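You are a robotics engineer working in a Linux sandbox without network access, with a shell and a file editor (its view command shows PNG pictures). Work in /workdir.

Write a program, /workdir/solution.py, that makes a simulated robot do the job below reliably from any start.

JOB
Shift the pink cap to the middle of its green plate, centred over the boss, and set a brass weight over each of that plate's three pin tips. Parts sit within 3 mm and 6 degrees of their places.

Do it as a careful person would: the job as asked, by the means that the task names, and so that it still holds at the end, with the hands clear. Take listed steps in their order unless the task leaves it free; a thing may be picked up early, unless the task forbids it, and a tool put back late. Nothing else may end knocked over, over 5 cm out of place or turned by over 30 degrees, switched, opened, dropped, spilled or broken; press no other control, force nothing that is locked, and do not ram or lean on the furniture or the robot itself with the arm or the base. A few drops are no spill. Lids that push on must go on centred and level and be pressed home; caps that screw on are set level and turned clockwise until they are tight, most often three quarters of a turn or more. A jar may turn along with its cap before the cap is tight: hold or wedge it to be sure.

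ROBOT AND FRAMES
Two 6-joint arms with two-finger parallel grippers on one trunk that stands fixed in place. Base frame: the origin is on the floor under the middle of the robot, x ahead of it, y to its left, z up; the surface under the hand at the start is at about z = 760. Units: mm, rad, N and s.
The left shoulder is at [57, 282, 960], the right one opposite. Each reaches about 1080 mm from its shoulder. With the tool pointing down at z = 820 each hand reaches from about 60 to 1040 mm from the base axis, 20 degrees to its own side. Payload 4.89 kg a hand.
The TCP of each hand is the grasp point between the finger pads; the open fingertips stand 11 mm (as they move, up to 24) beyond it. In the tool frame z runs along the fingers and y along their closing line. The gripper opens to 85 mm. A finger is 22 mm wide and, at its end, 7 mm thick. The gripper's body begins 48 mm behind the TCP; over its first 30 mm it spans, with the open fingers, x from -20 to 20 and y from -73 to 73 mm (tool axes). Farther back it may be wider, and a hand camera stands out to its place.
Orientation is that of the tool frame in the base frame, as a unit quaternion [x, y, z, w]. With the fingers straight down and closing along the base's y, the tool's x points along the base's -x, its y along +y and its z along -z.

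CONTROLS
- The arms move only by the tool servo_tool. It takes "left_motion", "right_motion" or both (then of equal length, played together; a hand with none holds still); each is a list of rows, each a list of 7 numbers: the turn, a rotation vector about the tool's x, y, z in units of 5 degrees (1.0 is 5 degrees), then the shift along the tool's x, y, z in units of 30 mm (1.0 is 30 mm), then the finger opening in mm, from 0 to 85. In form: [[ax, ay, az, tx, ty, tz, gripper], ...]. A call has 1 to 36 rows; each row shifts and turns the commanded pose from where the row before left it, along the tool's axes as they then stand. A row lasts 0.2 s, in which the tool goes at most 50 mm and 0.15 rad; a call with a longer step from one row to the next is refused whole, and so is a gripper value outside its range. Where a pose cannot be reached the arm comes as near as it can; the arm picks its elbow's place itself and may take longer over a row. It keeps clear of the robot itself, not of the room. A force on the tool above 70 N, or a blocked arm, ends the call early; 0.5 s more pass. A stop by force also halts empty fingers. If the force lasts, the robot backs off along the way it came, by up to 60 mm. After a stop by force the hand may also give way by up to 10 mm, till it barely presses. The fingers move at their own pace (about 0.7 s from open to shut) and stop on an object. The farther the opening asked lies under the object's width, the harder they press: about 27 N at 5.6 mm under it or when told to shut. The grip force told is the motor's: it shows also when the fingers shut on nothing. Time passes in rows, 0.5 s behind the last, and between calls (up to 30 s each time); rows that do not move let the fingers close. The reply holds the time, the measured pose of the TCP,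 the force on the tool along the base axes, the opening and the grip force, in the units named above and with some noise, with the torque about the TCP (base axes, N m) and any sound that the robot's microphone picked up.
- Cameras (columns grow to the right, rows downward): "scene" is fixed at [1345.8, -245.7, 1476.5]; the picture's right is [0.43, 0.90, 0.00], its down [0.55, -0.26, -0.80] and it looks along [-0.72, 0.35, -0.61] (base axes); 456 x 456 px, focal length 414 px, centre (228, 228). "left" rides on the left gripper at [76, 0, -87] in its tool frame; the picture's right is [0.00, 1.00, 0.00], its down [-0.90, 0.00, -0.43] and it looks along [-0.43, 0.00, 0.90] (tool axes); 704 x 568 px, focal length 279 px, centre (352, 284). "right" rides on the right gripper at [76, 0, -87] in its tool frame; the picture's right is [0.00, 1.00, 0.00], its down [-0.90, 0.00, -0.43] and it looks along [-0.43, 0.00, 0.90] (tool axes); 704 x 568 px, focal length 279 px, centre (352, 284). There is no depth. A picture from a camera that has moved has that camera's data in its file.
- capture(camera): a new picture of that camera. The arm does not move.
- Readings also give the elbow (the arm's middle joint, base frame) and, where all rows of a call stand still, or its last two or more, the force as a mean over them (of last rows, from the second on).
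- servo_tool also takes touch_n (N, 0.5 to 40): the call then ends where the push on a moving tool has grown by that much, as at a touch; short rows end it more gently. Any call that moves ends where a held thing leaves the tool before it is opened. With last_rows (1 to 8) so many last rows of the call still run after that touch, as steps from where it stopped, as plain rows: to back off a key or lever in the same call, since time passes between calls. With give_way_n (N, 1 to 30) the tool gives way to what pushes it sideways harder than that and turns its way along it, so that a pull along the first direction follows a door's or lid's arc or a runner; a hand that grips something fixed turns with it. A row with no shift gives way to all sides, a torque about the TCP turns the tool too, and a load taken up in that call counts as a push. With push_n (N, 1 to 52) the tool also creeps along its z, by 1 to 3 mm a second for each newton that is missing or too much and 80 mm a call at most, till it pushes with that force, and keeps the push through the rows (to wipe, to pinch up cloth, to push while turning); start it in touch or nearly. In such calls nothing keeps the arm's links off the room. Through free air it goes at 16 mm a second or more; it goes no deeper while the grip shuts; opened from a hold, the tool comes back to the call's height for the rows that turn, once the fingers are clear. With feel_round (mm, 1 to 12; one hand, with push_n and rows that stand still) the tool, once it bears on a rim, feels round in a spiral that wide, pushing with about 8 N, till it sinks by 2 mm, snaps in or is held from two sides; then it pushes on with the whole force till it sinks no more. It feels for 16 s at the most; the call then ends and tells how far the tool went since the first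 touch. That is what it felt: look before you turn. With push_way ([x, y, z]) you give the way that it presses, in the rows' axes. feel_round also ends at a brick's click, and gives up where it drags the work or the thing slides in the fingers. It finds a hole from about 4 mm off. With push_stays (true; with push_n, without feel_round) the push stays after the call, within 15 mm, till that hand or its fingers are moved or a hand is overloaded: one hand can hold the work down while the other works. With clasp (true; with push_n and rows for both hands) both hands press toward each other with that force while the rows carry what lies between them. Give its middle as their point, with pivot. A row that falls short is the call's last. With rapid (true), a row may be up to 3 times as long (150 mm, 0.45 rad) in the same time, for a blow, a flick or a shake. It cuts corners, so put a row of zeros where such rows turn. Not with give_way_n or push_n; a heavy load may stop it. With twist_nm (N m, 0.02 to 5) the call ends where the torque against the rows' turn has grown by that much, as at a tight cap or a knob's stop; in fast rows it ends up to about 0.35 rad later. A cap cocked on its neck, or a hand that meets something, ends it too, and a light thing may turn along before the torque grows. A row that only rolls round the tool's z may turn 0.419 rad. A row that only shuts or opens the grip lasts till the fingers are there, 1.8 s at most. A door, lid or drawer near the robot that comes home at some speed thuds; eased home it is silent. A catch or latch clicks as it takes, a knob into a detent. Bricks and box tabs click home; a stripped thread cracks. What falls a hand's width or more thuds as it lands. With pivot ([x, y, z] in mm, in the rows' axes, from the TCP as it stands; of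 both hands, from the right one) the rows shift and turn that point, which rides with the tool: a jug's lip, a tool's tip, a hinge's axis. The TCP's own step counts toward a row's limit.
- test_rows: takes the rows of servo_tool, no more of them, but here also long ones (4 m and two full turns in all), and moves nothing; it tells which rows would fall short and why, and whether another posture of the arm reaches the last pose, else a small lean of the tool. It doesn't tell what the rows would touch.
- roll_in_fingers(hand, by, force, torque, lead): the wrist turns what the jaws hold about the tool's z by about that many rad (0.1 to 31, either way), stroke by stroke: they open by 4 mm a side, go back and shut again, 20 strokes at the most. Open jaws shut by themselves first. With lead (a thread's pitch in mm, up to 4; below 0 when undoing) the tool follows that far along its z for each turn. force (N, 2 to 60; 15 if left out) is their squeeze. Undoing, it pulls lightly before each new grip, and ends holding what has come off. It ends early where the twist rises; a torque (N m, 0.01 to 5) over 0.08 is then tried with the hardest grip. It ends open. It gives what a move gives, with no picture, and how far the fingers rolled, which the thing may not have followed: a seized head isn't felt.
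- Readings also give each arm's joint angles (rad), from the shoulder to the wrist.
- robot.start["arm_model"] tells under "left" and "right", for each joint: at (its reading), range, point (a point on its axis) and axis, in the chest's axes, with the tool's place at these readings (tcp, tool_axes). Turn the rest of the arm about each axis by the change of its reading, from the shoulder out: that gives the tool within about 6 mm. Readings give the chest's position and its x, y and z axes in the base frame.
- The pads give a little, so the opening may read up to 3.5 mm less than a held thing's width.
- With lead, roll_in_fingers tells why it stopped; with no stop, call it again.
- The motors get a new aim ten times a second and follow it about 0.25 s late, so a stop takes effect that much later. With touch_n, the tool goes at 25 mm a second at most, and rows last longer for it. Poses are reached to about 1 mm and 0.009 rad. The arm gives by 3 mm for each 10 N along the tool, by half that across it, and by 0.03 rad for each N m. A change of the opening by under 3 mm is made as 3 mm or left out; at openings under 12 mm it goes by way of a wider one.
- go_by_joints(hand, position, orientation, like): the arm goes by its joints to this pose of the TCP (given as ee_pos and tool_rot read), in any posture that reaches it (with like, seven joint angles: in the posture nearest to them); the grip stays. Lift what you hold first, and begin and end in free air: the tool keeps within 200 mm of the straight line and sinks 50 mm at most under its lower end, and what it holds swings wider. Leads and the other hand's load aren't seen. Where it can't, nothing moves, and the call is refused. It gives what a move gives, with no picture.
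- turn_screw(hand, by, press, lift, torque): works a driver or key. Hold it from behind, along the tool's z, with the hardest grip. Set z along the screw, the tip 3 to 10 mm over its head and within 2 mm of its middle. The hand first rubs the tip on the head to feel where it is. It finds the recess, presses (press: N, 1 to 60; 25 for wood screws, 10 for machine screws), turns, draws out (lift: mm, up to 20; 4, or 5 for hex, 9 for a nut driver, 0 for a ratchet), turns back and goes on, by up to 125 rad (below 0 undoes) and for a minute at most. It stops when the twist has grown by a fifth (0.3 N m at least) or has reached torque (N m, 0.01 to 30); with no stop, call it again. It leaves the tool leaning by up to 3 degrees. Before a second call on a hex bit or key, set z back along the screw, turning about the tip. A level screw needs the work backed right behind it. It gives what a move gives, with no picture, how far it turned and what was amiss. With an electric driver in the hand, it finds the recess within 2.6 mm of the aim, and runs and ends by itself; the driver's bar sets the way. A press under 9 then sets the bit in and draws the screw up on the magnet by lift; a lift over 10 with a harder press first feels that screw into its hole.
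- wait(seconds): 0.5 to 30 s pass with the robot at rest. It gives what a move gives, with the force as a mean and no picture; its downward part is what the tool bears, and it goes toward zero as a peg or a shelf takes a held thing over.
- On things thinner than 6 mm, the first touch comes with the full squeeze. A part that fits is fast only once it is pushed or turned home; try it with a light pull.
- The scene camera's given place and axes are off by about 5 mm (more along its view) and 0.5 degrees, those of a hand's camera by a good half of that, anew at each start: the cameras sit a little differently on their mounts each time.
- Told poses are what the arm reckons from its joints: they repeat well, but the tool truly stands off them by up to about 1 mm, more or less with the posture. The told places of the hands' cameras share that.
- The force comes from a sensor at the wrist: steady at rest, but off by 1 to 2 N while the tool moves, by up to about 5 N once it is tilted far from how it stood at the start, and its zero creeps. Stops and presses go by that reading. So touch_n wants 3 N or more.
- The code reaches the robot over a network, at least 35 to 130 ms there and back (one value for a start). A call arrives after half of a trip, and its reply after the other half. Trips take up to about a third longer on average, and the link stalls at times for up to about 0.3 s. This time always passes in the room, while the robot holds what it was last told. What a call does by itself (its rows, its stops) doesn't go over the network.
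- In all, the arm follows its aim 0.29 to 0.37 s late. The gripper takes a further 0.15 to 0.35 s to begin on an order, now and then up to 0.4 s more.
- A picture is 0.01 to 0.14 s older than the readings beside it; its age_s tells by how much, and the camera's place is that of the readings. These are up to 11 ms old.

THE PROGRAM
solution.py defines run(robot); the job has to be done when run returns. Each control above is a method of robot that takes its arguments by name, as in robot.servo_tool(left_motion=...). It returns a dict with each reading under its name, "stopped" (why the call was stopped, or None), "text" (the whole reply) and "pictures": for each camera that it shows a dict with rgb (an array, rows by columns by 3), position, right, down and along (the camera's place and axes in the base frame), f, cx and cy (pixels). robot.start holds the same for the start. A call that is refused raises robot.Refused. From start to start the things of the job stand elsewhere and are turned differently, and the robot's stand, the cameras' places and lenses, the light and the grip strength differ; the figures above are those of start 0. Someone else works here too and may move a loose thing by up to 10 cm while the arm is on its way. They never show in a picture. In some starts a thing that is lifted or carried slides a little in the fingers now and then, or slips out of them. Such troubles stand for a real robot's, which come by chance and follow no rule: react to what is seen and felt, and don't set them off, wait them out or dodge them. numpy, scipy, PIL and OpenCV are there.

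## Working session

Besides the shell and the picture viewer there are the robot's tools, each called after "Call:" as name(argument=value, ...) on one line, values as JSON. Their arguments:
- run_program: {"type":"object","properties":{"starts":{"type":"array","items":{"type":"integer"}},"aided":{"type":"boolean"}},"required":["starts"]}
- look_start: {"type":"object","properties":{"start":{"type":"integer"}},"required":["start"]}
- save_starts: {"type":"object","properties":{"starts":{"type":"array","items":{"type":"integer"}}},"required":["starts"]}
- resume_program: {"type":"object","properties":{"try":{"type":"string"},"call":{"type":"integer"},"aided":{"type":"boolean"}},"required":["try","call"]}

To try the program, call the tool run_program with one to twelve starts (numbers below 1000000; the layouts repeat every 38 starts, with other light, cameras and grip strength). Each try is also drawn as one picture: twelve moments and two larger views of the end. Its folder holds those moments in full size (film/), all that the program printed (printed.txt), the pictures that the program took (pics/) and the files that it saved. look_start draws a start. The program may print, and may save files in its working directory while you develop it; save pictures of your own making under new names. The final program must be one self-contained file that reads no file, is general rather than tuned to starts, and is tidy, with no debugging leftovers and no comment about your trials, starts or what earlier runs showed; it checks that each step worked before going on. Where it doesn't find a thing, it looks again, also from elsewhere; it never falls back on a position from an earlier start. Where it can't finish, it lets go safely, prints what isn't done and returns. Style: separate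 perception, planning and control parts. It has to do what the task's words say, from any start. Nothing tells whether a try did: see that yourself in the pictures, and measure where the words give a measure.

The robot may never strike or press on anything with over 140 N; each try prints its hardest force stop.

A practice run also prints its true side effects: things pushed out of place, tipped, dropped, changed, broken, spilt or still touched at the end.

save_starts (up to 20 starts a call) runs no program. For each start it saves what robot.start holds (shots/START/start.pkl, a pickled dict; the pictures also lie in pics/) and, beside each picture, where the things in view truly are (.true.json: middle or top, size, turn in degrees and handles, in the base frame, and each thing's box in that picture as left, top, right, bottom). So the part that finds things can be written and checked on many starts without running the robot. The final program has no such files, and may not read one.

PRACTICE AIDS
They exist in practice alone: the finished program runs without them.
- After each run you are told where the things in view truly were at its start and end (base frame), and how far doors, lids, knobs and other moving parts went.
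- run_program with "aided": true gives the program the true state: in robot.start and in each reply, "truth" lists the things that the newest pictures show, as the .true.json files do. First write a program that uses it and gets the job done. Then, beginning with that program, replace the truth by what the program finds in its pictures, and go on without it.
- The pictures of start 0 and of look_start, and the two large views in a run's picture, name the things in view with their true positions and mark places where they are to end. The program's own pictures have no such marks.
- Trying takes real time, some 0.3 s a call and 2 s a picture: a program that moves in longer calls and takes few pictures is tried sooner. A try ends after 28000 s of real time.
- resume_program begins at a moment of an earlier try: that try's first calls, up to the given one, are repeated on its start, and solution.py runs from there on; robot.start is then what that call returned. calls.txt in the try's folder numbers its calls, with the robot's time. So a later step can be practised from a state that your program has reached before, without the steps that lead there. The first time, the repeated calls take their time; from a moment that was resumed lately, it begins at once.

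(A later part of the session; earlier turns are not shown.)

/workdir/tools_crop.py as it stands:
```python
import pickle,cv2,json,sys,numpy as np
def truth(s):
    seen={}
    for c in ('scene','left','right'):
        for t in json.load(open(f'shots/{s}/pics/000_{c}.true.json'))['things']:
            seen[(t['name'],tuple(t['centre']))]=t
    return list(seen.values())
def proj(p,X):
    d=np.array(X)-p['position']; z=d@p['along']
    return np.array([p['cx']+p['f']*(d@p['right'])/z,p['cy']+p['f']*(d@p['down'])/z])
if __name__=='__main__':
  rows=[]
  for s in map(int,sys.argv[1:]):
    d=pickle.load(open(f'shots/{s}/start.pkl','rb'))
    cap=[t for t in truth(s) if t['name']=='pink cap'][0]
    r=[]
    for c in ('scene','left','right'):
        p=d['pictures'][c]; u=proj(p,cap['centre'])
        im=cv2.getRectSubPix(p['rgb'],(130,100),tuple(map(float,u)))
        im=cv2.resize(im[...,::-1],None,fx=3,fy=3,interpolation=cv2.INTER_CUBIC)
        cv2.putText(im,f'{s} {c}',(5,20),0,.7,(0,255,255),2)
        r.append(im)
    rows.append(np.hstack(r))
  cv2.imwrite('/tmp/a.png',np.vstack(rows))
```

View /tmp/a.png

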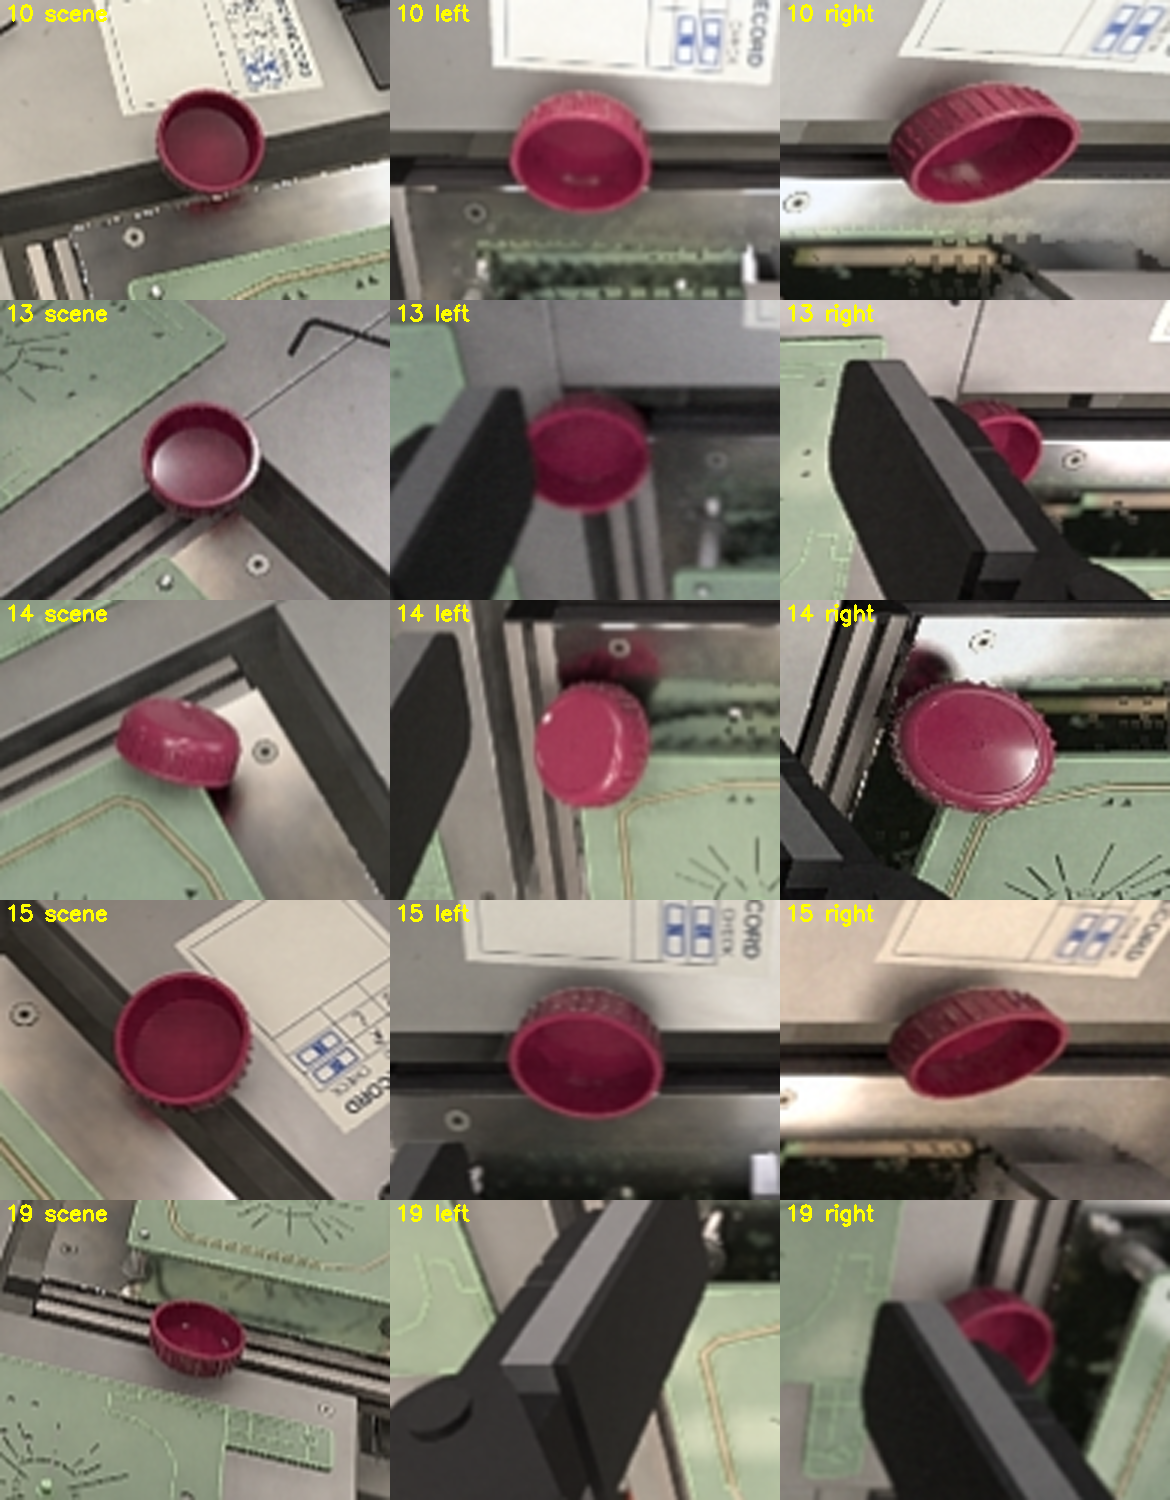

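```bash
cd /workdir; cat > tools_list.py <<'E'
import json,glob,pickle,sys,numpy as np
from tools_crop import truth
for s in sorted(int(p.split('/')[1]) for p in glob.glob('shots/*')):
    T=truth(s)
    g=lambda n:[t for t in T if t['name'].startswith(n)]
    hk=g('hex')
    o=np.array(hk[0]['centre'][:2])-[650,65] if hk else np.array([np.nan]*2)
    c=g('pink')[0] if g('pink') else None
    pl=g('glued')
    print(s,'off',o,'cap',c and (np.array(c['centre'])-[*o,0]).tolist(),c and c['tilt'],c and c['foot_top_z'],'plate',pl and ((np.array(pl[0]['centre'])-[*o,0]).tolist(),pl[0]['yaw']),'W',[(np.array(w['centre'][:2])).astype(int).tolist() for w in g('brass')],[w['tilt'] for w in g('brass')])
names=set()
for p in glob.glob('shots/*'):
    for t in truth(int(p.split('/')[1])): names.add(t['name'])
print(names)
E
python3 tools_list.py
```

```text
0 off [0. 0.] cap [881.0, 155.0, 817.0] 1 [803.0, 830.0] plate [] W [[495, -73], [646, -151], [559, 4]] [0, 0, 0]
1 off [-100.   50.] cap [889.0, 174.0, 817.0] 0 [804.0, 830.0] plate ([1016.0, 227.0, 805.0], -90.0) W [[523, -94], [497, 29], [548, -27]] [0, 0, 0]
2 off [  0. -50.] cap [872.0, 212.0, 817.0] 1 [803.0, 831.0] plate [] W [[632, -104], [573, -212], [653, -205]] [0, 0, 0]
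3 off [-50.  50.] cap [878.0, 178.0, 817.0] 1 [803.0, 830.0] plate [] W [[568, -80], [566, -16], [559, -127]] [0, 0, 0]
4 off [  50. -100.] cap [871.0, 264.0, 817.0] 2 [802.0, 831.0] plate [] W [[690, -122], [634, -124], [584, -67]] [0, 0, 0]
5 off [ -50. -100.] cap [871.0, 233.0, 817.0] 2 [802.0, 831.0] plate ([1017.0, 226.0, 805.0], -90.0) W [[570, -230], [453, -263], [527, -278]] [0, 0, 0]
6 off [-100. -150.] cap [878.0, 198.0, 817.0] 1 [803.0, 831.0] plate ([1016.0, 227.0, 805.0], -90.0) W [[558, -188], [505, -236], [443, -244]] [0, 0, 0]
7 off [-100. -100.] cap [952.0, 155.0, 816.0] 2 [801.0, 831.0] plate [] W [[487, -134], [665, -57], [448, -241]] [0, 0, 0]
8 off [   0. -150.] cap [861.0, 199.0, 816.0] 2 [802.0, 830.0] plate [] W [[546, -261], [630, -387], [666, -284]] [0, 0, 0]
9 off [-100.  -50.] cap [883.0, 201.0, 817.0] 3 [801.0, 832.0] plate ([1017.0, 226.0, 805.0], -90.0) W [[549, -195], [540, -108], [430, -72]] [0, 0, 0]
10 off [ 0. 50.] cap [756.0, 205.0, 772.0] 166 [749.0, 795.0] plate [] W [[546, 88], [605, -65], [669, -13]] [0, 0, 0]
11 off [-100.  -50.] cap [973.0, 179.0, 816.0] 1 [802.0, 829.0] plate [] W [[527, -229], [426, -33], [553, -132]] [0, 0, 0]
12 off [-100.  -50.] cap [897.0, 172.0, 817.0] 3 [802.0, 832.0] plate ([1017.0, 226.0, 805.0], -90.0) W [[539, -205], [395, -29], [376, -137]] [0, 0, 0]
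13 off [   0. -100.] cap [789.0, 63.0, 771.0] 172 [751.0, 791.0] plate [] W [[646, -160], [568, -236], [634, -266]] [0, 0, 0]
14 off [-50. -50.] cap [851.0, 121.0, 796.0] 49 [752.0, 840.0] plate [] W [[447, -238], [398, -44], [450, -45]] [0, 0, 0]
15 off [   0. -100.] cap [756.0, 216.0, 773.0] 165 [750.0, 795.0] plate ([1017.0, 226.0, 805.0], -90.0) W [[534, -179], [649, -155], [597, -196]] [0, 0, 0]
16 off [ 0. 50.] cap [861.0, 177.0, 816.0] 2 [802.0, 831.0] plate [] W [[641, -37], [626, -97], [586, 4]] [0, 0, 0]
17 off [-100.    0.] cap [915.0, 153.0, 817.0] 0 [804.0, 830.0] plate ([1017.0, 226.0, 805.0], -90.0) W [[424, 18], [470, -95], [528, -95]] [0, 0, 0]
18 off [-50.   0.] cap [868.0, 216.0, 817.0] 1 [803.0, 830.0] plate ([1017.0, 226.0, 805.0], -90.0) W [[513, -142], [559, -174], [516, 2]] [0, 0, 0]
19 off [-100. -100.] cap [923.0, 55.0, 772.0] 170 [752.0, 792.0] plate ([1017.0, 226.0, 805.0], -90.0) W [[627, -60], [515, -242], [407, -208]] [0, 0, 0]
20 off [-50.  50.] cap [894.0, 191.0, 816.0] 2 [802.0, 831.0] plate [] W [[617, -125], [464, -40], [675, 89]] [0, 0, 0]
21 off [-100. -100.] cap [934.0, 162.0, 816.0] 2 [802.0, 830.0] plate [] W [[460, -104], [480, -348], [568, -184]] [0, 0, 0]
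22 off [ -50. -100.] cap [892.0, 187.0, 816.0] 2 [801.0, 831.0] plate [] W [[516, -296], [596, -250], [611, -175]] [0, 0, 0]
23 off [-100.   50.] cap [1005.0, 237.0, 815.0] 0 [802.0, 828.0] plate ([1017.0, 226.0, 805.0], -90.0) W [[533, -95], [497, -46], [536, 22]] [0, 0, 0]
24 off [50.  0.] cap [860.0, 254.0, 816.0] 2 [802.0, 831.0] plate [] W [[675, -45], [614, -154], [602, -21]] [0, 0, 0]
25 off [-100.    0.] cap [858.0, 213.0, 816.0] 2 [802.0, 831.0] plate [] W [[482, -155], [430, -81], [553, -87]] [0, 0, 0]
26 off [-100. -150.] cap [779.0, 206.0, 773.0] 180 [760.0, 786.0] plate ([1017.0, 226.0, 805.0], -90.0) W [[465, -155], [552, -187], [554, -338]] [0, 0, 0]
27 off [-100. -150.] cap [879.0, 194.0, 817.0] 1 [803.0, 830.0] plate ([1017.0, 226.0, 805.0], -90.0) W [[564, -310], [552, -233], [413, -120]] [0, 0, 0]
28 off [-100.   50.] cap [980.0, 136.0, 817.0] 1 [803.0, 831.0] plate ([1017.0, 226.0, 805.0], -90.0) W [[571, 26], [499, -90], [519, 28]] [0, 0, 0]
29 off [-50.  50.] cap [891.0, 210.0, 816.0] 2 [802.0, 831.0] plate [] W [[483, -87], [524, 23], [698, 87]] [0, 0, 0]
30 off [-100. -150.] cap [886.0, 141.0, 817.0] 1 [803.0, 830.0] plate ([1016.0, 227.0, 805.0], -90.0) W [[424, -151], [572, -259], [725, -114]] [0, 0, 0]
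31 off [-100.   50.] cap [917.0, 145.0, 817.0] 1 [803.0, 830.0] plate [] W [[560, -103], [489, -95], [482, -10]] [0, 0, 0]
32 off [-100.   50.] cap [922.0, 124.0, 816.0] 1 [802.0, 830.0] plate ([1017.0, 226.0, 805.0], -90.0) W [[420, 86], [490, -34], [534, -121]] [0, 0, 0]
33 off [-100.  -50.] cap [757.0, 199.0, 772.0] 170 [751.0, 794.0] plate [] W [[555, -198], [399, -123], [453, -33]] [0, 0, 0]
34 off [ 0. 50.] cap [757.0, 188.0, 772.0] 170 [751.0, 794.0] plate [] W [[555, 48], [671, -152], [614, -116]] [0, 0, 0]
35 off [-50. -50.] cap [979.0, 210.0, 815.0] 0 [802.0, 828.0] plate [] W [[602, -150], [541, -99], [461, -153]] [0, 0, 0]
36 off [-100.    0.] cap [897.0, 42.0, 773.0] 180 [760.0, 786.0] plate ([1017.0, 226.0, 805.0], -90.0) W [[499, -102], [421, -58], [403, 23]] [0, 0, 0]
37 off [-100.  -50.] cap [913.0, 45.0, 773.0] 180 [760.0, 786.0] plate [] W [[557, -99], [530, -192], [470, -114]] [0, 0, 0]
38 off [0. 0.] cap [881.0, 155.0, 817.0] 1 [803.0, 830.0] plate [] W [[495, -73], [646, -151], [559, 4]] [0, 0, 0]
48 off [ 0. 50.] cap [756.0, 205.0, 772.0] 166 [749.0, 795.0] plate [] W [[546, 88], [605, -65], [669, -13]] [0, 0, 0]
{'bench scale tare button', 'pink cap', 'short fixture drawer', 'blank left-hand green plate', 'brass weight', 'sponge', 'glue pump', 'hex key', 'rubber stamp', 'glued left-hand green plate', 'ink pad', 'bench scale', 'sample cup', 'batch card'}
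```

```bash
cd /workdir; cat > /tmp/t.py <<'E'
import pickle,cv2,numpy as np
d=pickle.load(open('shots/1/start.pkl','rb'))
p=d['pictures']['left']
def bp(u,v,z):
    r=p['along']+p['right']*(u-p['cx'])/p['f']+p['down']*(v-p['cy'])/p['f']
    return p['position']+r*(z-p['position'][2])/r[2]
for n,(u,v) in dict(p1=(220,338),p2=(265,717),p3=(518,717),boss=(463,556),c1=(178,308),c2=(757,312),c3=(238,748),c4=(707,748),tab=(660,852)).items():
    print(n,(bp(u/4+230,v/4+240,804)-[-100,50,0]).round(1))
# rectified top views
out=[]
from tools_crop import truth
for s,c in [(1,'left'),(23,'left'),(3,'scene'),(7,'scene'),(17,'scene'),(24,'scene')]:
    d=pickle.load(open(f'shots/{s}/start.pkl','rb'));p=d['pictures'][c]
    o=np.array([t for t in truth(s) if t['name']=='hex key'][0]['centre'][:2])-[650,65]
    xs,ys=np.meshgrid(np.arange(820,1200,.6)+o[0],np.arange(80,380,.6)+o[1],indexing='ij')
    X=np.stack([xs,ys,np.full_like(xs,803)],-1)-p['position']
    z=X@p['along']
    im=cv2.remap(p['rgb'],(p['cx']+p['f']*(X@p['right'])/z-.5).astype('f4'),(p['cy']+p['f']*(X@p['down'])/z-.5).astype('f4'),cv2.INTER_CUBIC)
    out.append(im[...,::-1])
cv2.imwrite('/tmp/a.png',np.vstack([np.hstack(out[:3]),np.hstack(out[3:])]))
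E
PYTHONPATH=. python3 /tmp/t.py
```

```text
Traceback (most recent call last):
  File "/tmp/t.py", line 1, in <module>
    import pickle,cv2,numpy as np
ModuleNotFoundError: No module named 'cv2'
```

View /tmp/a.png

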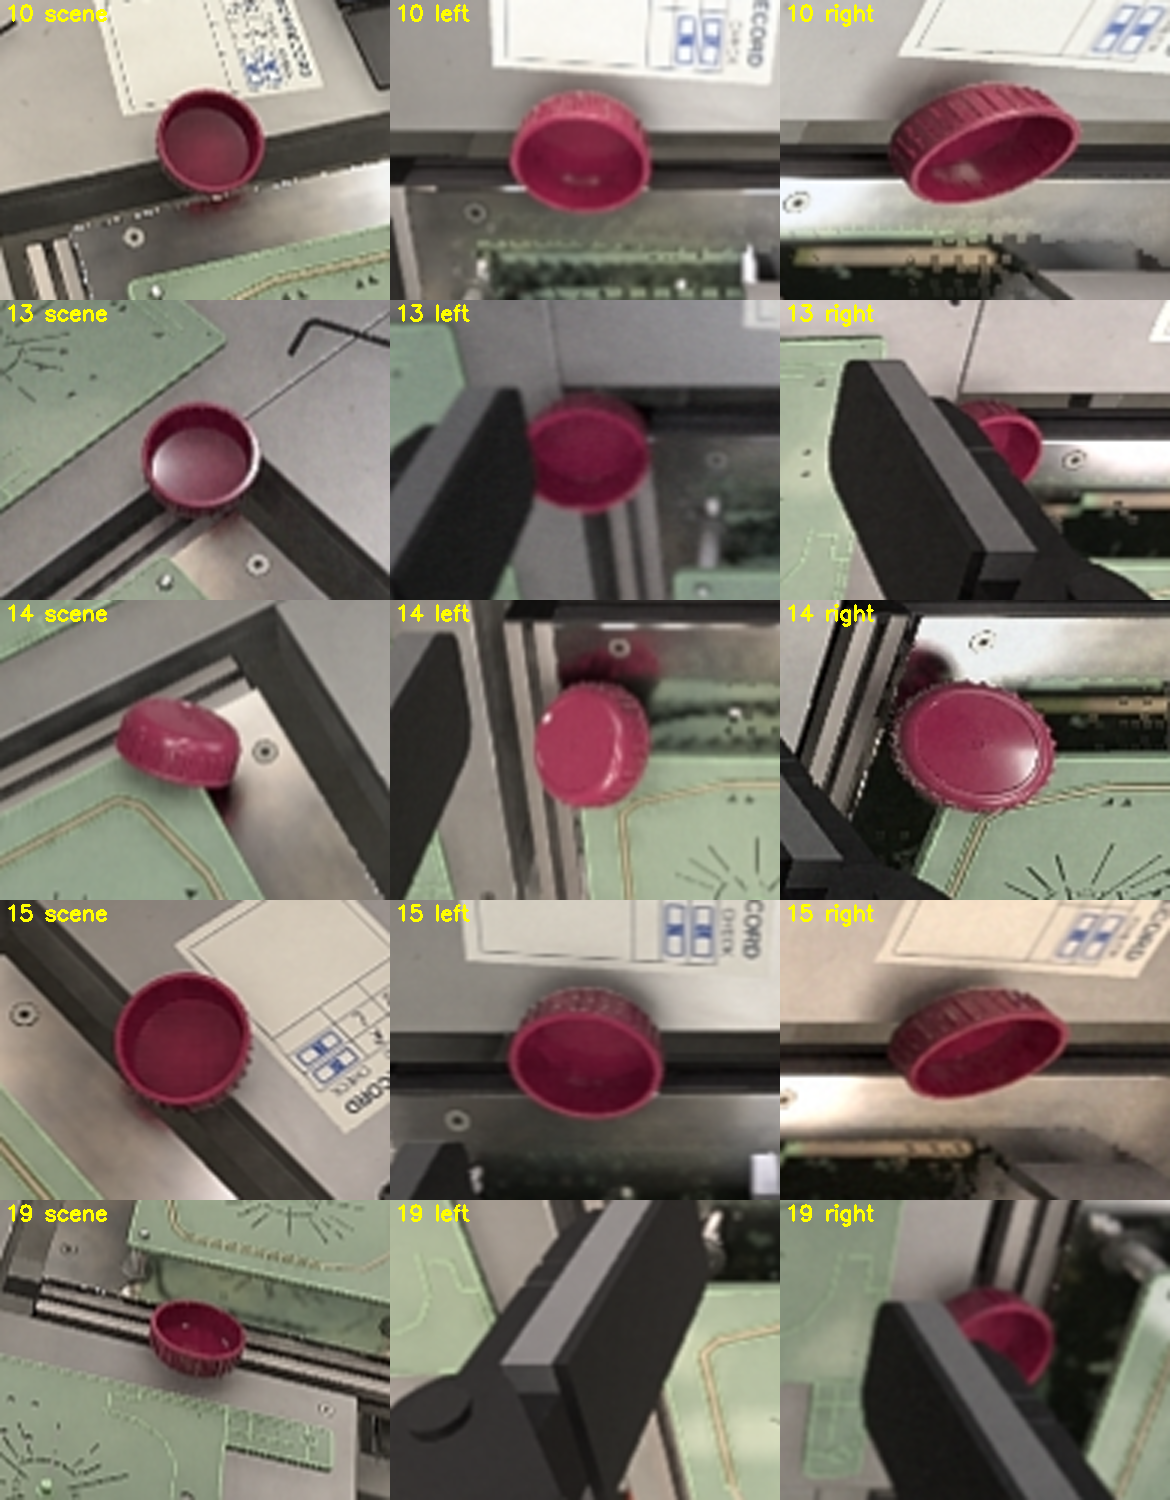

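```bash
cd /workdir; echo $PYTHONPATH; mkdir -p dev; cp /tmp/t.py t1.py; python3 t1.py
```

```text
p1 [864.8 134.4 804. ]
p2 [1075.2  133.6  804. ]
p3 [1074.8  251.6  804. ]
boss [975.6 226.9 804. ]
c1 [851.3 119.8 804. ]
c2 [852.6 339.7 804. ]
c3 [1096.5  119.   804. ]
c4 [1095.7  341.4  804. ]
tab [1172.6  324.2  804. ]
```

View /tmp/a.png

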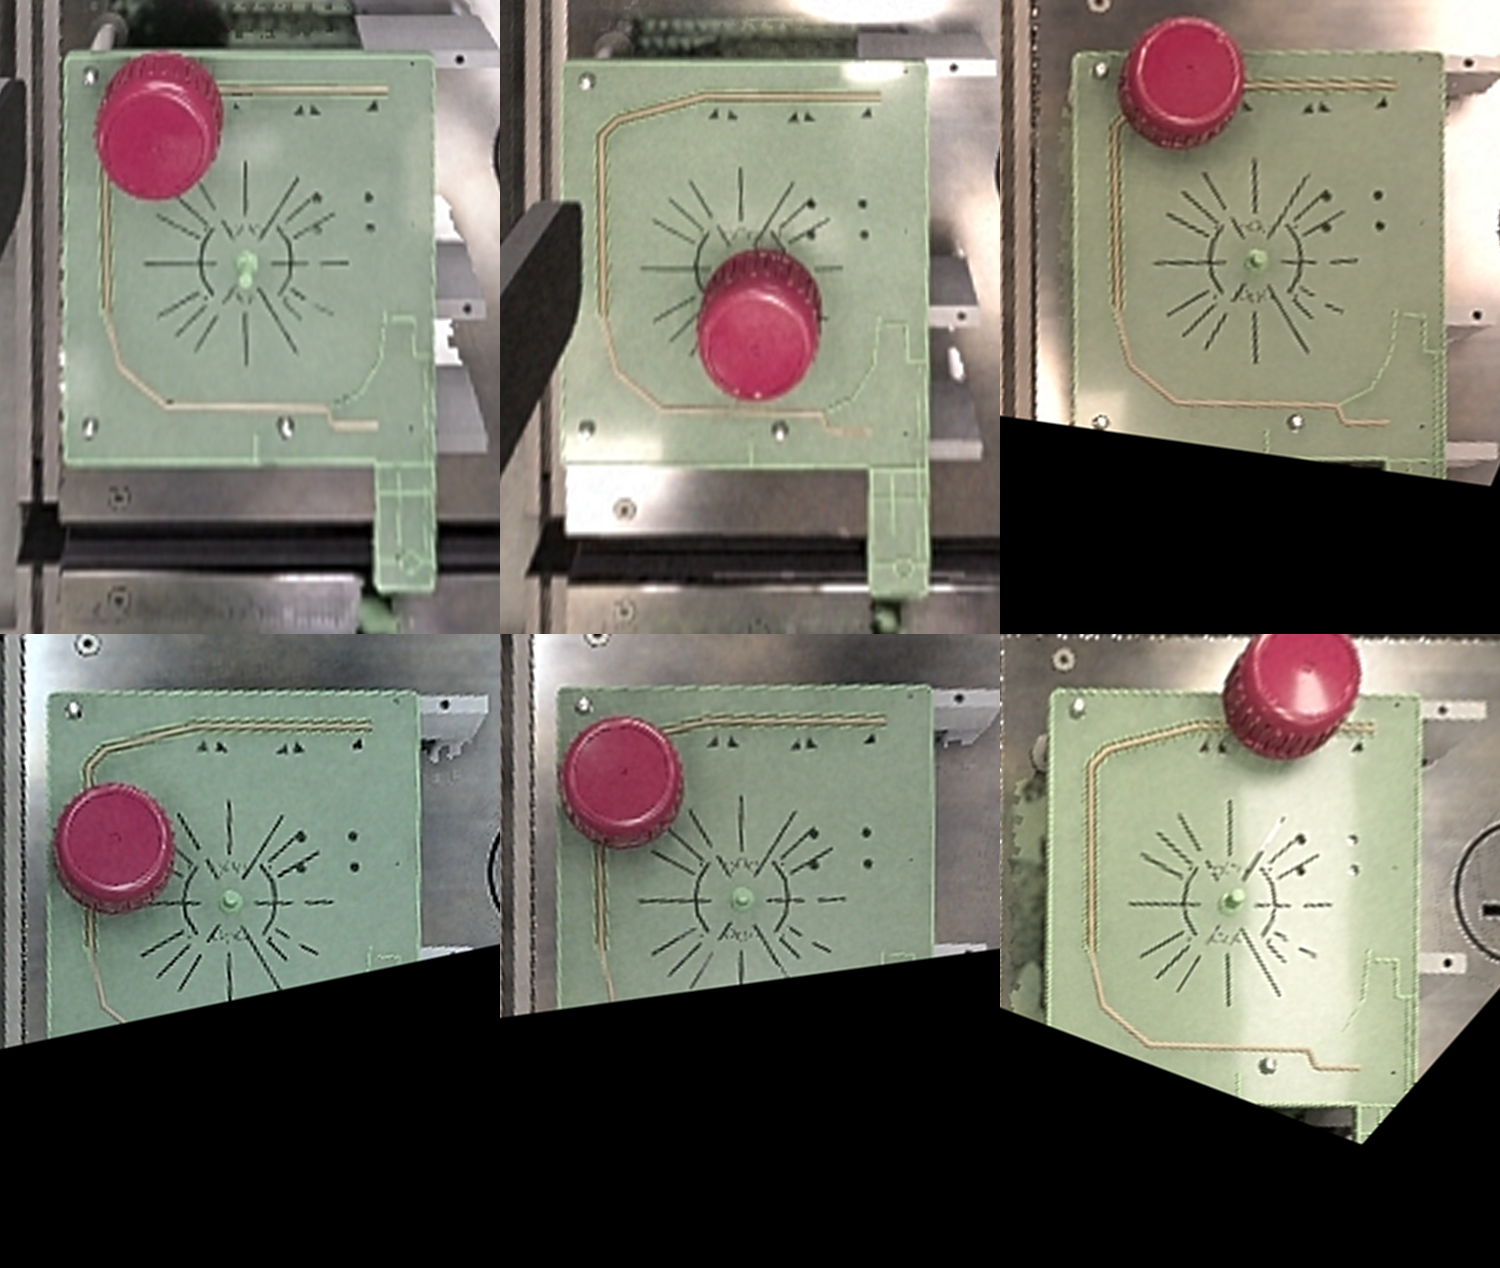

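```bash
cd /workdir; mv t1.py dev/; cat > dev/lib0.py <<'E'
import numpy as np, pickle
from scipy.spatial.transform import Rotation as Rot

DOWN = np.diag([-1., 1., -1.])
def tool(yaw=0, tilt=0, roll=0):
    """yaw about z; tilt forward (deg)"""
    return (Rot.from_euler('z', yaw, degrees=True)*Rot.from_euler('y', -tilt, degrees=True)).as_matrix()@DOWN@Rot.from_euler('z', roll, degrees=True).as_matrix()

class Bot:
    def __init__(s, robot):
        s.r = robot; s.last = robot.start; s.grip = {h: robot.start[h+'_opening'] for h in ('left','right')}
        s.grip = {h:min(85,g) for h,g in s.grip.items()}; s.n=0
    def pose(s, h):
        return np.array(s.last[h+'_ee_pos'], float), Rot.from_quat(s.last[h+'_tool_rot']).as_matrix()
    def rows(s, h, p, R, step=45., astep=.14, n=None):
        p0, R0 = s.pose(h)
        p=np.array(p,float)
        rv = Rot.from_matrix(R0.T@R).as_rotvec()
        n = n or max(1, int(np.ceil(max(np.linalg.norm(p-p0)/step, np.linalg.norm(rv)/astep))))
        out = []
        for i in range(n):
            Ri = R0@Rot.from_rotvec(rv*i/n).as_matrix()
            out.append([*(np.degrees(rv)/n/5), *(Ri.T@(p-p0)/n/30), s.grip[h]])
        return [[float(x) for x in r] for r in out]
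    def move(s, h, p, R=None, step=45., astep=.14, **kw):
        if R is None: R = s.pose(h)[1]
        rows = s.rows(h, p, R, step, astep)
        for i in range(0, len(rows), 36):
            s.last = s.r.servo_tool(**{h+'_motion': rows[i:i+36]}, **kw)
            if s.last['stopped']: print('stopped', s.last['stopped']); break
        q, Q = s.pose(h)
        print(h, 'to', np.round(p,1), 'at', q, 'rot err', np.degrees(Rot.from_matrix(Q.T@R).magnitude()).round(2), 'F', s.last[h+'_contact_force'], 'open', s.last[h+'_opening'], list(s.last.get('pictures',{})),s.last['clock'])
        return s.last
    def set_grip(s, h, g):
        s.grip[h] = g
        s.last = s.r.servo_tool(**{h+'_motion': [[0,0,0,0,0,0,g]]*3})
        print(h, 'grip', g, s.last[h+'_opening'], s.last[h+'_finger_force'])
    def cap(s, c, name=None):
        r = s.r.capture(camera=c)
        s.n+=1
        pickle.dump(r, open(f'cap_{name or s.n}.pkl','wb'))
        return r['pictures'][c]
E
cat dev/lib0.py > solution.py; cat >> solution.py <<'E'
def run(robot):
    b = Bot(robot)
    o = np.array([-100, 50, 0.])
    r=b.move('left', np.array([900,226,920])+o, tool(0,0))
    print(r['text']); print(r.keys())
    b.cap('left')
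    b.move('left', np.array([1040,134,850])+o, tool(0,30))
    b.cap('left')
    b.move('left', np.array([1075,134,840])+o, tool(0,55))
    b.cap('left')
    print(robot.test_rows(left_motion=b.rows('left',[1125,34,825],tool(-20,60),n=8)))
    b.move('left', np.array([900,226,950])+o, tool(0,0))
    b.move('right',[523,-94,850],tool(0,0)); b.cap('right')
    b.move('right',[523,-94,783],tool(0,0),step=15); b.cap('right')
    b.set_grip('right',0); b.cap('right')
    b.move('right',[523,-94,950],tool(0,0)); print(robot.wait(seconds=1)['text']); b.cap('right')
    b.move('right',[600,0,1000],tool(90,0)); 
    b.move('right',[600,0,1000],tool(90,85)); b.cap('right')
    b.move('left',[600,250,1000],tool(0,0))
    b.move('left',[600,160,1000],tool(-90,60)); b.cap('left'); b.cap('scene')
    b.move('left',[600,90,1010],tool(-90,60)); b.cap('left')
    b.move('left',[600,250,1000],tool(-90,30))
    b.move('right',[600,0,1000],tool(90,0)); 
    b.move('right',[523,-94,900],tool(0,0))
    b.move('right',[523,-94,780],tool(0,0),touch_n=5)
    b.set_grip('right',60)
    b.move('right',[523,-94,900],tool(0,0))
E
```

```text
(no output)
```

Call:
run_program(starts=[1], aided=true)

```text
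start 1: the program ran to its end; ended at 48 s after 32 calls; force stops 0; side effects: none; picture: runs/004_start1/film.png
truly, at the start (base frame, mm): pink cap middle [789.0, 224.0, 817.0], turned -162.0 degrees; brass weight middle [523.0, -94.0, 775.0], turned -66.0 degrees; brass weight middle [497.0, 29.0, 775.0], turned -144.0 degrees; brass weight middle [548.0, -27.0, 775.0], turned -146.0 degrees; batch card middle [565.0, 285.0, 760.0], its own corners [[507.0, 215.0, 760.0], [612.0, 208.0, 760.0], [623.0, 355.0, 760.0], [518.0, 362.0, 760.0]], 100% lying open; ink pad middle [565.0, 445.0, 768.0], turned -90.0 degrees; hex key middle [550.0, 115.0, 762.0], turned -65.0 degrees; sponge middle [560.0, -270.0, 776.0]; rubber stamp middle [585.0, 560.0, 799.0], turned -85.0 degrees; glued left-hand green plate middle [916.0, 277.0, 805.0], turned -90.0 degrees; blank left-hand green plate middle [773.0, -61.0, 767.0], turned -88.0 degrees
truly, at the end (base frame, mm): pink cap middle [789.0, 224.0, 817.0], turned -162.0 degrees; brass weight middle [523.0, -94.0, 775.0], turned -66.0 degrees; brass weight middle [497.0, 29.0, 775.0], turned -144.0 degrees; brass weight middle [548.0, -27.0, 775.0], turned -146.0 degrees; sponge middle [560.0, -270.0, 776.0]; hex key middle [550.0, 115.0, 762.0], turned -65.0 degrees; batch card middle [565.0, 285.0, 760.0], its own corners [[507.0, 215.0, 760.0], [612.0, 208.0, 760.0], [623.0, 355.0, 760.0], [518.0, 362.0, 760.0]], 100% lying open; blank left-hand green plate middle [773.0, -61.0, 767.0], turned -88.0 degrees; ink pad middle [565.0, 445.0, 768.0], turned -90.0 degrees; glued left-hand green plate middle [916.0, 277.0, 805.0], turned -90.0 degrees; bench scale tare button middle [701.0,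 -396.0, 779.0], slid to -0.0 (shut 0.0, open 2.0); rubber stamp middle [585.0, 560.0, 799.0], turned -85.0 degrees; bench scale middle [800.0, -325.0, 769.0], turned -90.0 degrees; sample cup middle [610.0, -460.0, 793.0], turned -90.0 degrees; short fixture drawer middle [891.0, 405.0, 750.0], slid to 0.0 (shut 0.0, open 420.0)
truly, parts that move: short fixture drawer slides from 0 (shut) to 420 (open) mm: 0 at the start, 0 to 0 on the way, 0 at the end; bench scale tare button slides from 0 (shut) to 2 (open) mm: -0 at the start, -0 to -0 on the way, -0 at the end
 0, 'foot_top_z': [760.0, 765.0], 'handles': [[532.0, 117.0, 762.0]]}], 'pictures': {}}
left to [800. 276. 950.] at [800.1 275.2 950.8] rot err 0.43 F [0.0, 0.2, 0.8] open 85.2 [] 7.7
right to [523 -94 850] at [522.7 -93.9 850.1] rot err 0.0 F [0.1, -0.4, 0.7] open 85.2 [] 9.8
right to [523 -94 783] at [523.5 -93.6 782.5] rot err 0.0 F [0.4, -0.6, 0.9] open 85.2 [] 11.5
right grip 0 23.6 24.9
right to [523 -94 950] at [523.  -93.8 948.1] rot err 0.0 F [0.0, -0.3, -0.8] open 23.6 [] 15.3
clock: 16.9
left_ee_pos: [800.1, 275.3, 950.6]
left_tool_rot: [0.001, 1.0, 0.002, 0.001]
left_contact_force: [0.2, -0.2, 0.1]
left_mean force: [0.01, -0.03, -0.1]
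left_wrist_torque: [0.03, 0.02, 0.0]
left_opening: 85.2
left_finger_force: 0.1
left_joint angles: [0.016, 0.668, 0.0, 1.164, 1.833, 1.574, 0.014]
left_elbow: [323.1, 409.0, 1293.9]
right_ee_pos: [522.9, -93.9, 948.6]
right_tool_rot: [0.0, 1.0, 0.0, 0.001]
right_contact_force: [-0.1, -0.4, -1.0]
right_mean force: [-0.01, -0.63, -0.97]
right_wrist_torque: [0.06, -0.01, -0.01]
right_opening: 23.6
right_finger_force: 24.8
right_joint angles: [0.375, 0.244, 0.0, 1.81, 2.054, 1.571, 0.375]
right_elbow: [153.0, -375.9, 1372.1]
chest position: [-0.0, -0.1, 960.0]
chest axes: [[1.0, 0.0, 0.0], [0.0, 1.0, 0.0], [0.0, 0.0, 1.0]]
right to [ 600    0 1000] at [ 6.005e+02 -6.000e-01  9.995e+02] rot err 0.3 F [0.2, -1.2, -0.2] open 23.6 [] 20.1
right to [ 600    0 1000] at [5.9980e+02 4.0000e-01 1.0013e+03] rot err 0.4 F [-1.4, -0.3, 0.3] open 23.6 [] 23.0
left to [ 600  250 1000] at [ 601.2  249.7 1000.7] rot err 0.28 F [-0.4, 0.2, 0.1] open 85.2 [] 25.6
left to [ 600  160 1000] at [599.5 160.6 999.2] rot err 0.67 F [2.4, 0.5, 1.1] open 85.2 [] 30.0
left to [ 600   90 1010] at [ 599.    89.6 1010.6] rot err 0.21 F [3.1, 0.9, 1.4] open 85.2 [] 31.4
left to [ 600  250 1000] at [600.2 250.4 999.3] rot err 0.63 F [1.0, -0.1, 0.0] open 85.2 [] 33.0
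right to [ 600    0 1000] at [ 6.005e+02 -1.000e-01  1.000e+03] rot err 0.3 F [0.2, -0.5, 0.2] open 23.6 [] 36.0
right to [523 -94 900] at [522.8 -94.3 899.7] rot err 0.36 F [0.5, -0.5, -0.4] open 23.6 [] 39.1
stopped stopped in row 3 (right hand): the force on the tool changed by as much as was asked; the commanded pose now lies on the row's line, as far along as the tool got
right to [523 -94 780] at [523.6 -93.8 784.6] rot err 0.26 F [0.9, -0.2, 1.1] open 23.6 [] 44.7
right grip 60 60.4 0.1
right to [523 -94 900] at [522.4 -93.3 900.1] rot err 0.41 F [-0.9, 0.1, 0.2] open 60.4 [] 47.9
```

```bash
cd /workdir; ls -R runs/004_start1 | head -60; head -c 5000 runs/004_start1/printed.txt | cut -c1-1200; cat runs/004_start1/calls.txt | cut -c1-150
```

```text
runs/004_start1:
calls.txt
cap_1.pkl
cap_10.pkl
cap_11.pkl
cap_2.pkl
cap_3.pkl
cap_4.pkl
cap_5.pkl
cap_6.pkl
cap_7.pkl
cap_8.pkl
cap_9.pkl
film
film.png
pics
printed.txt
solution.py

runs/004_start1/film:
00_0s.png
01_5s.png
02_12s.png
03_12s.png
04_17s.png
05_23s.png
06_30s.png
07_30s.png
08_36s.png
09_36s.png
10_45s.png
11_48s.png

runs/004_start1/pics:
000_left.json
000_left.png
000_right.json
000_right.png
000_scene.json
000_scene.png
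002_left.json
002_left.png
004_left.json
004_left.png
007_left.json
007_left.png
011_right.json
011_right.png
014_right.json
014_right.png
016_right.json
016_right.png
020_right.json
020_right.png
024_right.json
024_right.png
028_left.json
028_left.png
029_scene.json
029_scene.png
left to [800. 276. 920.] at [800.3 275.3 920.2] rot err 0.2 F [-0.5, 0.0, 0.1] open 85.2 [] 1.9
clock: 1.9
left_ee_pos: [800.3, 275.3, 920.2]
left_tool_rot: [-0.001, 1.0, -0.001, -0.001]
left_contact_force: [-0.5, 0.0, 0.1]
left_wrist_torque: [-0.02, -0.08, 0.0]
left_opening: 85.2
left_finger_force: 0.1
left_joint angles: [0.014, 0.691, 0.0, 1.203, 1.894, 1.569, 0.014]
left_elbow: [331.0, 409.1, 1286.9]
right_ee_pos: [548.0, -118.1, 1135.2]
right_tool_rot: [0.0, 1.0, 0.0, 0.001]
right_contact_force: [0.6, -0.3, 0.7]
right_wrist_torque: [0.05, 0.1, 0.0]
right_opening: 85.2
right_finger_force: 0.1
right_joint angles: [0.319, 0.155, 0.0, 1.422, 1.58, 1.571, 0.319]
right_elbow: [119.9, -393.0, 1380.0]
left joints allow a turn about the tool's z of: [2.967, -2.967]
chest position: [-0.1, -0.2, 960.0]
chest axes: [[1.0, -0.0001, 0.0001], [0.0001, 1.0, 0.0001], [-0.0001, -0.0001, 1.0]]
dict_keys(['stopped', 'text', 'clock', 'left_ee_pos', 'left_tool_rot', 'left_contact_force', 'left_wrist_torque', 'left_opening', 'left_finger_force', 'left_joint angles', 'left_elbow', 'right_ee_pos', 'right_tool_rot', 'right_contact_force', 'right_wrist_torque', 'right_opening', 'right_finger_force', 'right_joint angles', 'right_elbow', "left joints allow a turn about the tool's z of", 'chest position', 'chest axes', 'truth', 'pictures'])
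left to [940. 184. 850.] at [938.9 183.4 849.9] rot err 0.33 F [-1.1, 1.2, -0.8] open 85.2 [] 3.7
left to [975. 184. 840.] at [975.8 184.4 840.9] rot err 0.56 F [-0.5, 1.8, -0.9] open 85.2 [] 5.4
{'stopped': None, 'text': 'left hand would fall short: row 6, 7, 8 (row 6: joint 3 at its end (1 is at the shoulder); short by 5.0 mm and 0.0 rad; no clear posture reaches the last pose from here)', 'left hand would fall short': 'row 6, 7, 8 (row 6: joint 3 at its end (1 is at the shoulder); short by 5.0 mm and 0.0 rad; no clear posture reaches the last pose from here)', 'truth': [{'name': 'pink cap', 'centre': [789.0, 224.0, 817.0], 'size': [73.0, 72.0, 26.0], 'yaw': -162.0, 'tilt': 0, 'foot_top_z': [804.0, 830.0]}, {'name': 'brass weight', 'centre': [523.0, -94.0, 775.0], 'size': [24.0, 24.0, 30.0], 'yaw': -66.0, 'tilt': 0, 'foot_top_z': [760.0, 790.0]}, {'name': 'brass weight', 'centre': [497.0, 29.0, 775.0], 'size': [24.0, 24.0, 30.0], 'yaw': -144.0, 'tilt': 0, 'foot_top_z': [760.0, 790.0]}, {'name': 'brass weight', 'centre': [548.0, -27.0, 775.0], 'size': [24.0, 24.0, 30.0], 'yaw': -146.0, 'tilt': 0, 'foot_top_z': [760.0, 790.0]}, {'name': 'glued left-hand green plate', 'centre': [916.0, 277.0, 805.0], 'size': [223.0, 323.0, 15.0], 'yaw': -90.0, 'tilt': 0, 'foot_top_z': [798.0, 813.0]}, {'name': 'short fixture drawer', 'centre': [891.0, 405.0, 750.0], 'handles': [[896.0, 638.0
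left to [800. 276. 950.] at [800.1 275.2 950.8] rot err 0.43 F [0.0, 0.2, 0.8] open 85.2 [] 7.7
right to [523 -94 850] at [522.7 -93.9 850.1] rot err 0.0 F [0.1, -0.4, 0.7] open 85.2 [] 9.8
right to [523 -94 783] at [523.5 -93.6 782.5] rot err 0.0 F [0.4, -0.6, 0.9] open 85.2 [] 11.5
right grip 0 23.6 24.9
right to [523 -94 950] at [523.  -93.8 948.1] rot err 0.0 F [0.0, -0.3, -0.8] open 23.6 [] 15.3
clock: 16.9
left_ee_pos: [800.1, 275.3, 950.6]
left_tool_rot: [0.001, 1.0, 0.002, 0.001]
left_contact_force: [0.2, -0.2, 0.1]
left_mean force: [0.01, -0.03, -0.1]
left_wrist_torque: [0.03, 0.02, 0.0]
left_opening: 85.2
left_finger_force: 0.1
left_joint angles: [0.016, 0.668, 0.0, 1.164, 1.833, 1.574, 0.014]
left_elbow: [323.1, 409.0, 1293.9]
right_ee_pos: [522.9, -93.9, 948.6]
right_tool_rot: [0.0, 1.0, 0.0, 0.001]
right_contact_force: [-0.1,
1 1.9 s servo_tool
2 2.0 s capture
3 3.7 s servo_tool
4 3.8 s capture
5 5.4 s servo_tool
6 5.5 s capture
7 5.6 s test_rows
8 7.7 s servo_tool
9 9.8 s servo_tool
10 9.8 s capture
11 11.5 s servo_tool
12 11.6 s capture
13 13.7 s servo_tool
14 13.8 s capture
15 15.3 s servo_tool
16 16.9 s wait
17 16.9 s capture
18 20.1 s servo_tool
19 23.0 s servo_tool
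20 23.1 s capture
21 25.6 s servo_tool
22 30.0 s servo_tool
23 30.1 s capture
24 30.1 s capture
25 31.4 s servo_tool
26 31.5 s capture
27 33.0 s servo_tool
28 36.0 s servo_tool
29 39.1 s servo_tool
30 44.7 s servo_tool
31 46.6 s servo_tool
32 47.9 s servo_tool
```

View /workdir/runs/004_start1/film.png

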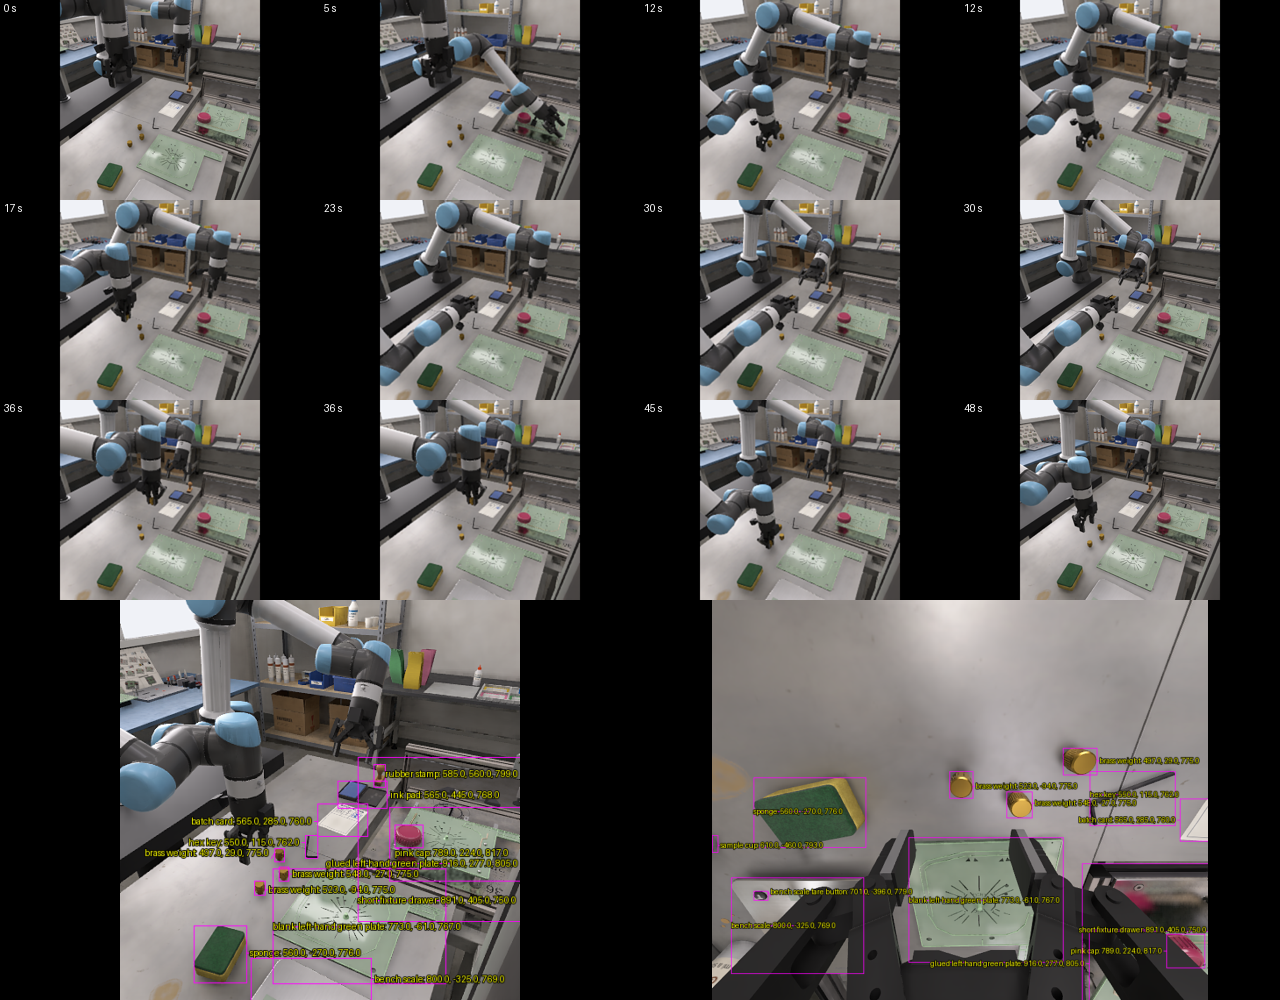

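```bash
cd /workdir; cat > dev/show.py <<'E'
import sys,pickle,cv2,numpy as np
# usage: show.py out dir ids...
d=sys.argv[1]; ims=[]
for n in sys.argv[2:]:
    r=pickle.load(open(f'{d}/cap_{n}.pkl','rb'))
    p=list(r['pictures'].values())[0]
    im=np.zeros((568,704,3),'u1'); a=p['rgb'][...,::-1]; im[:a.shape[0],:a.shape[1]]=a
    cv2.putText(im,n,(5,20),0,.7,(0,255,255),2); ims.append(im)
if len(ims)%2: ims.append(ims[0]*0)
cv2.imwrite('/tmp/a.png',np.vstack([np.hstack(ims[i:i+2]) for i in range(0,len(ims),2)]))
E
python3 dev/show.py runs/004_start1 1 2 3 5 6 10; grep -o "{'name': 'short fixture drawer[^}]*}" runs/004_start1/printed.txt
```

```text
{'name': 'short fixture drawer', 'centre': [891.0, 405.0, 750.0], 'handles': [[896.0, 638.0, 750.0]], 'moves': 'slides', 'axis': [0.0, 1.0, 0.0], 'now': 0.0, 'shut_open': [0.0, 420.0]}
```

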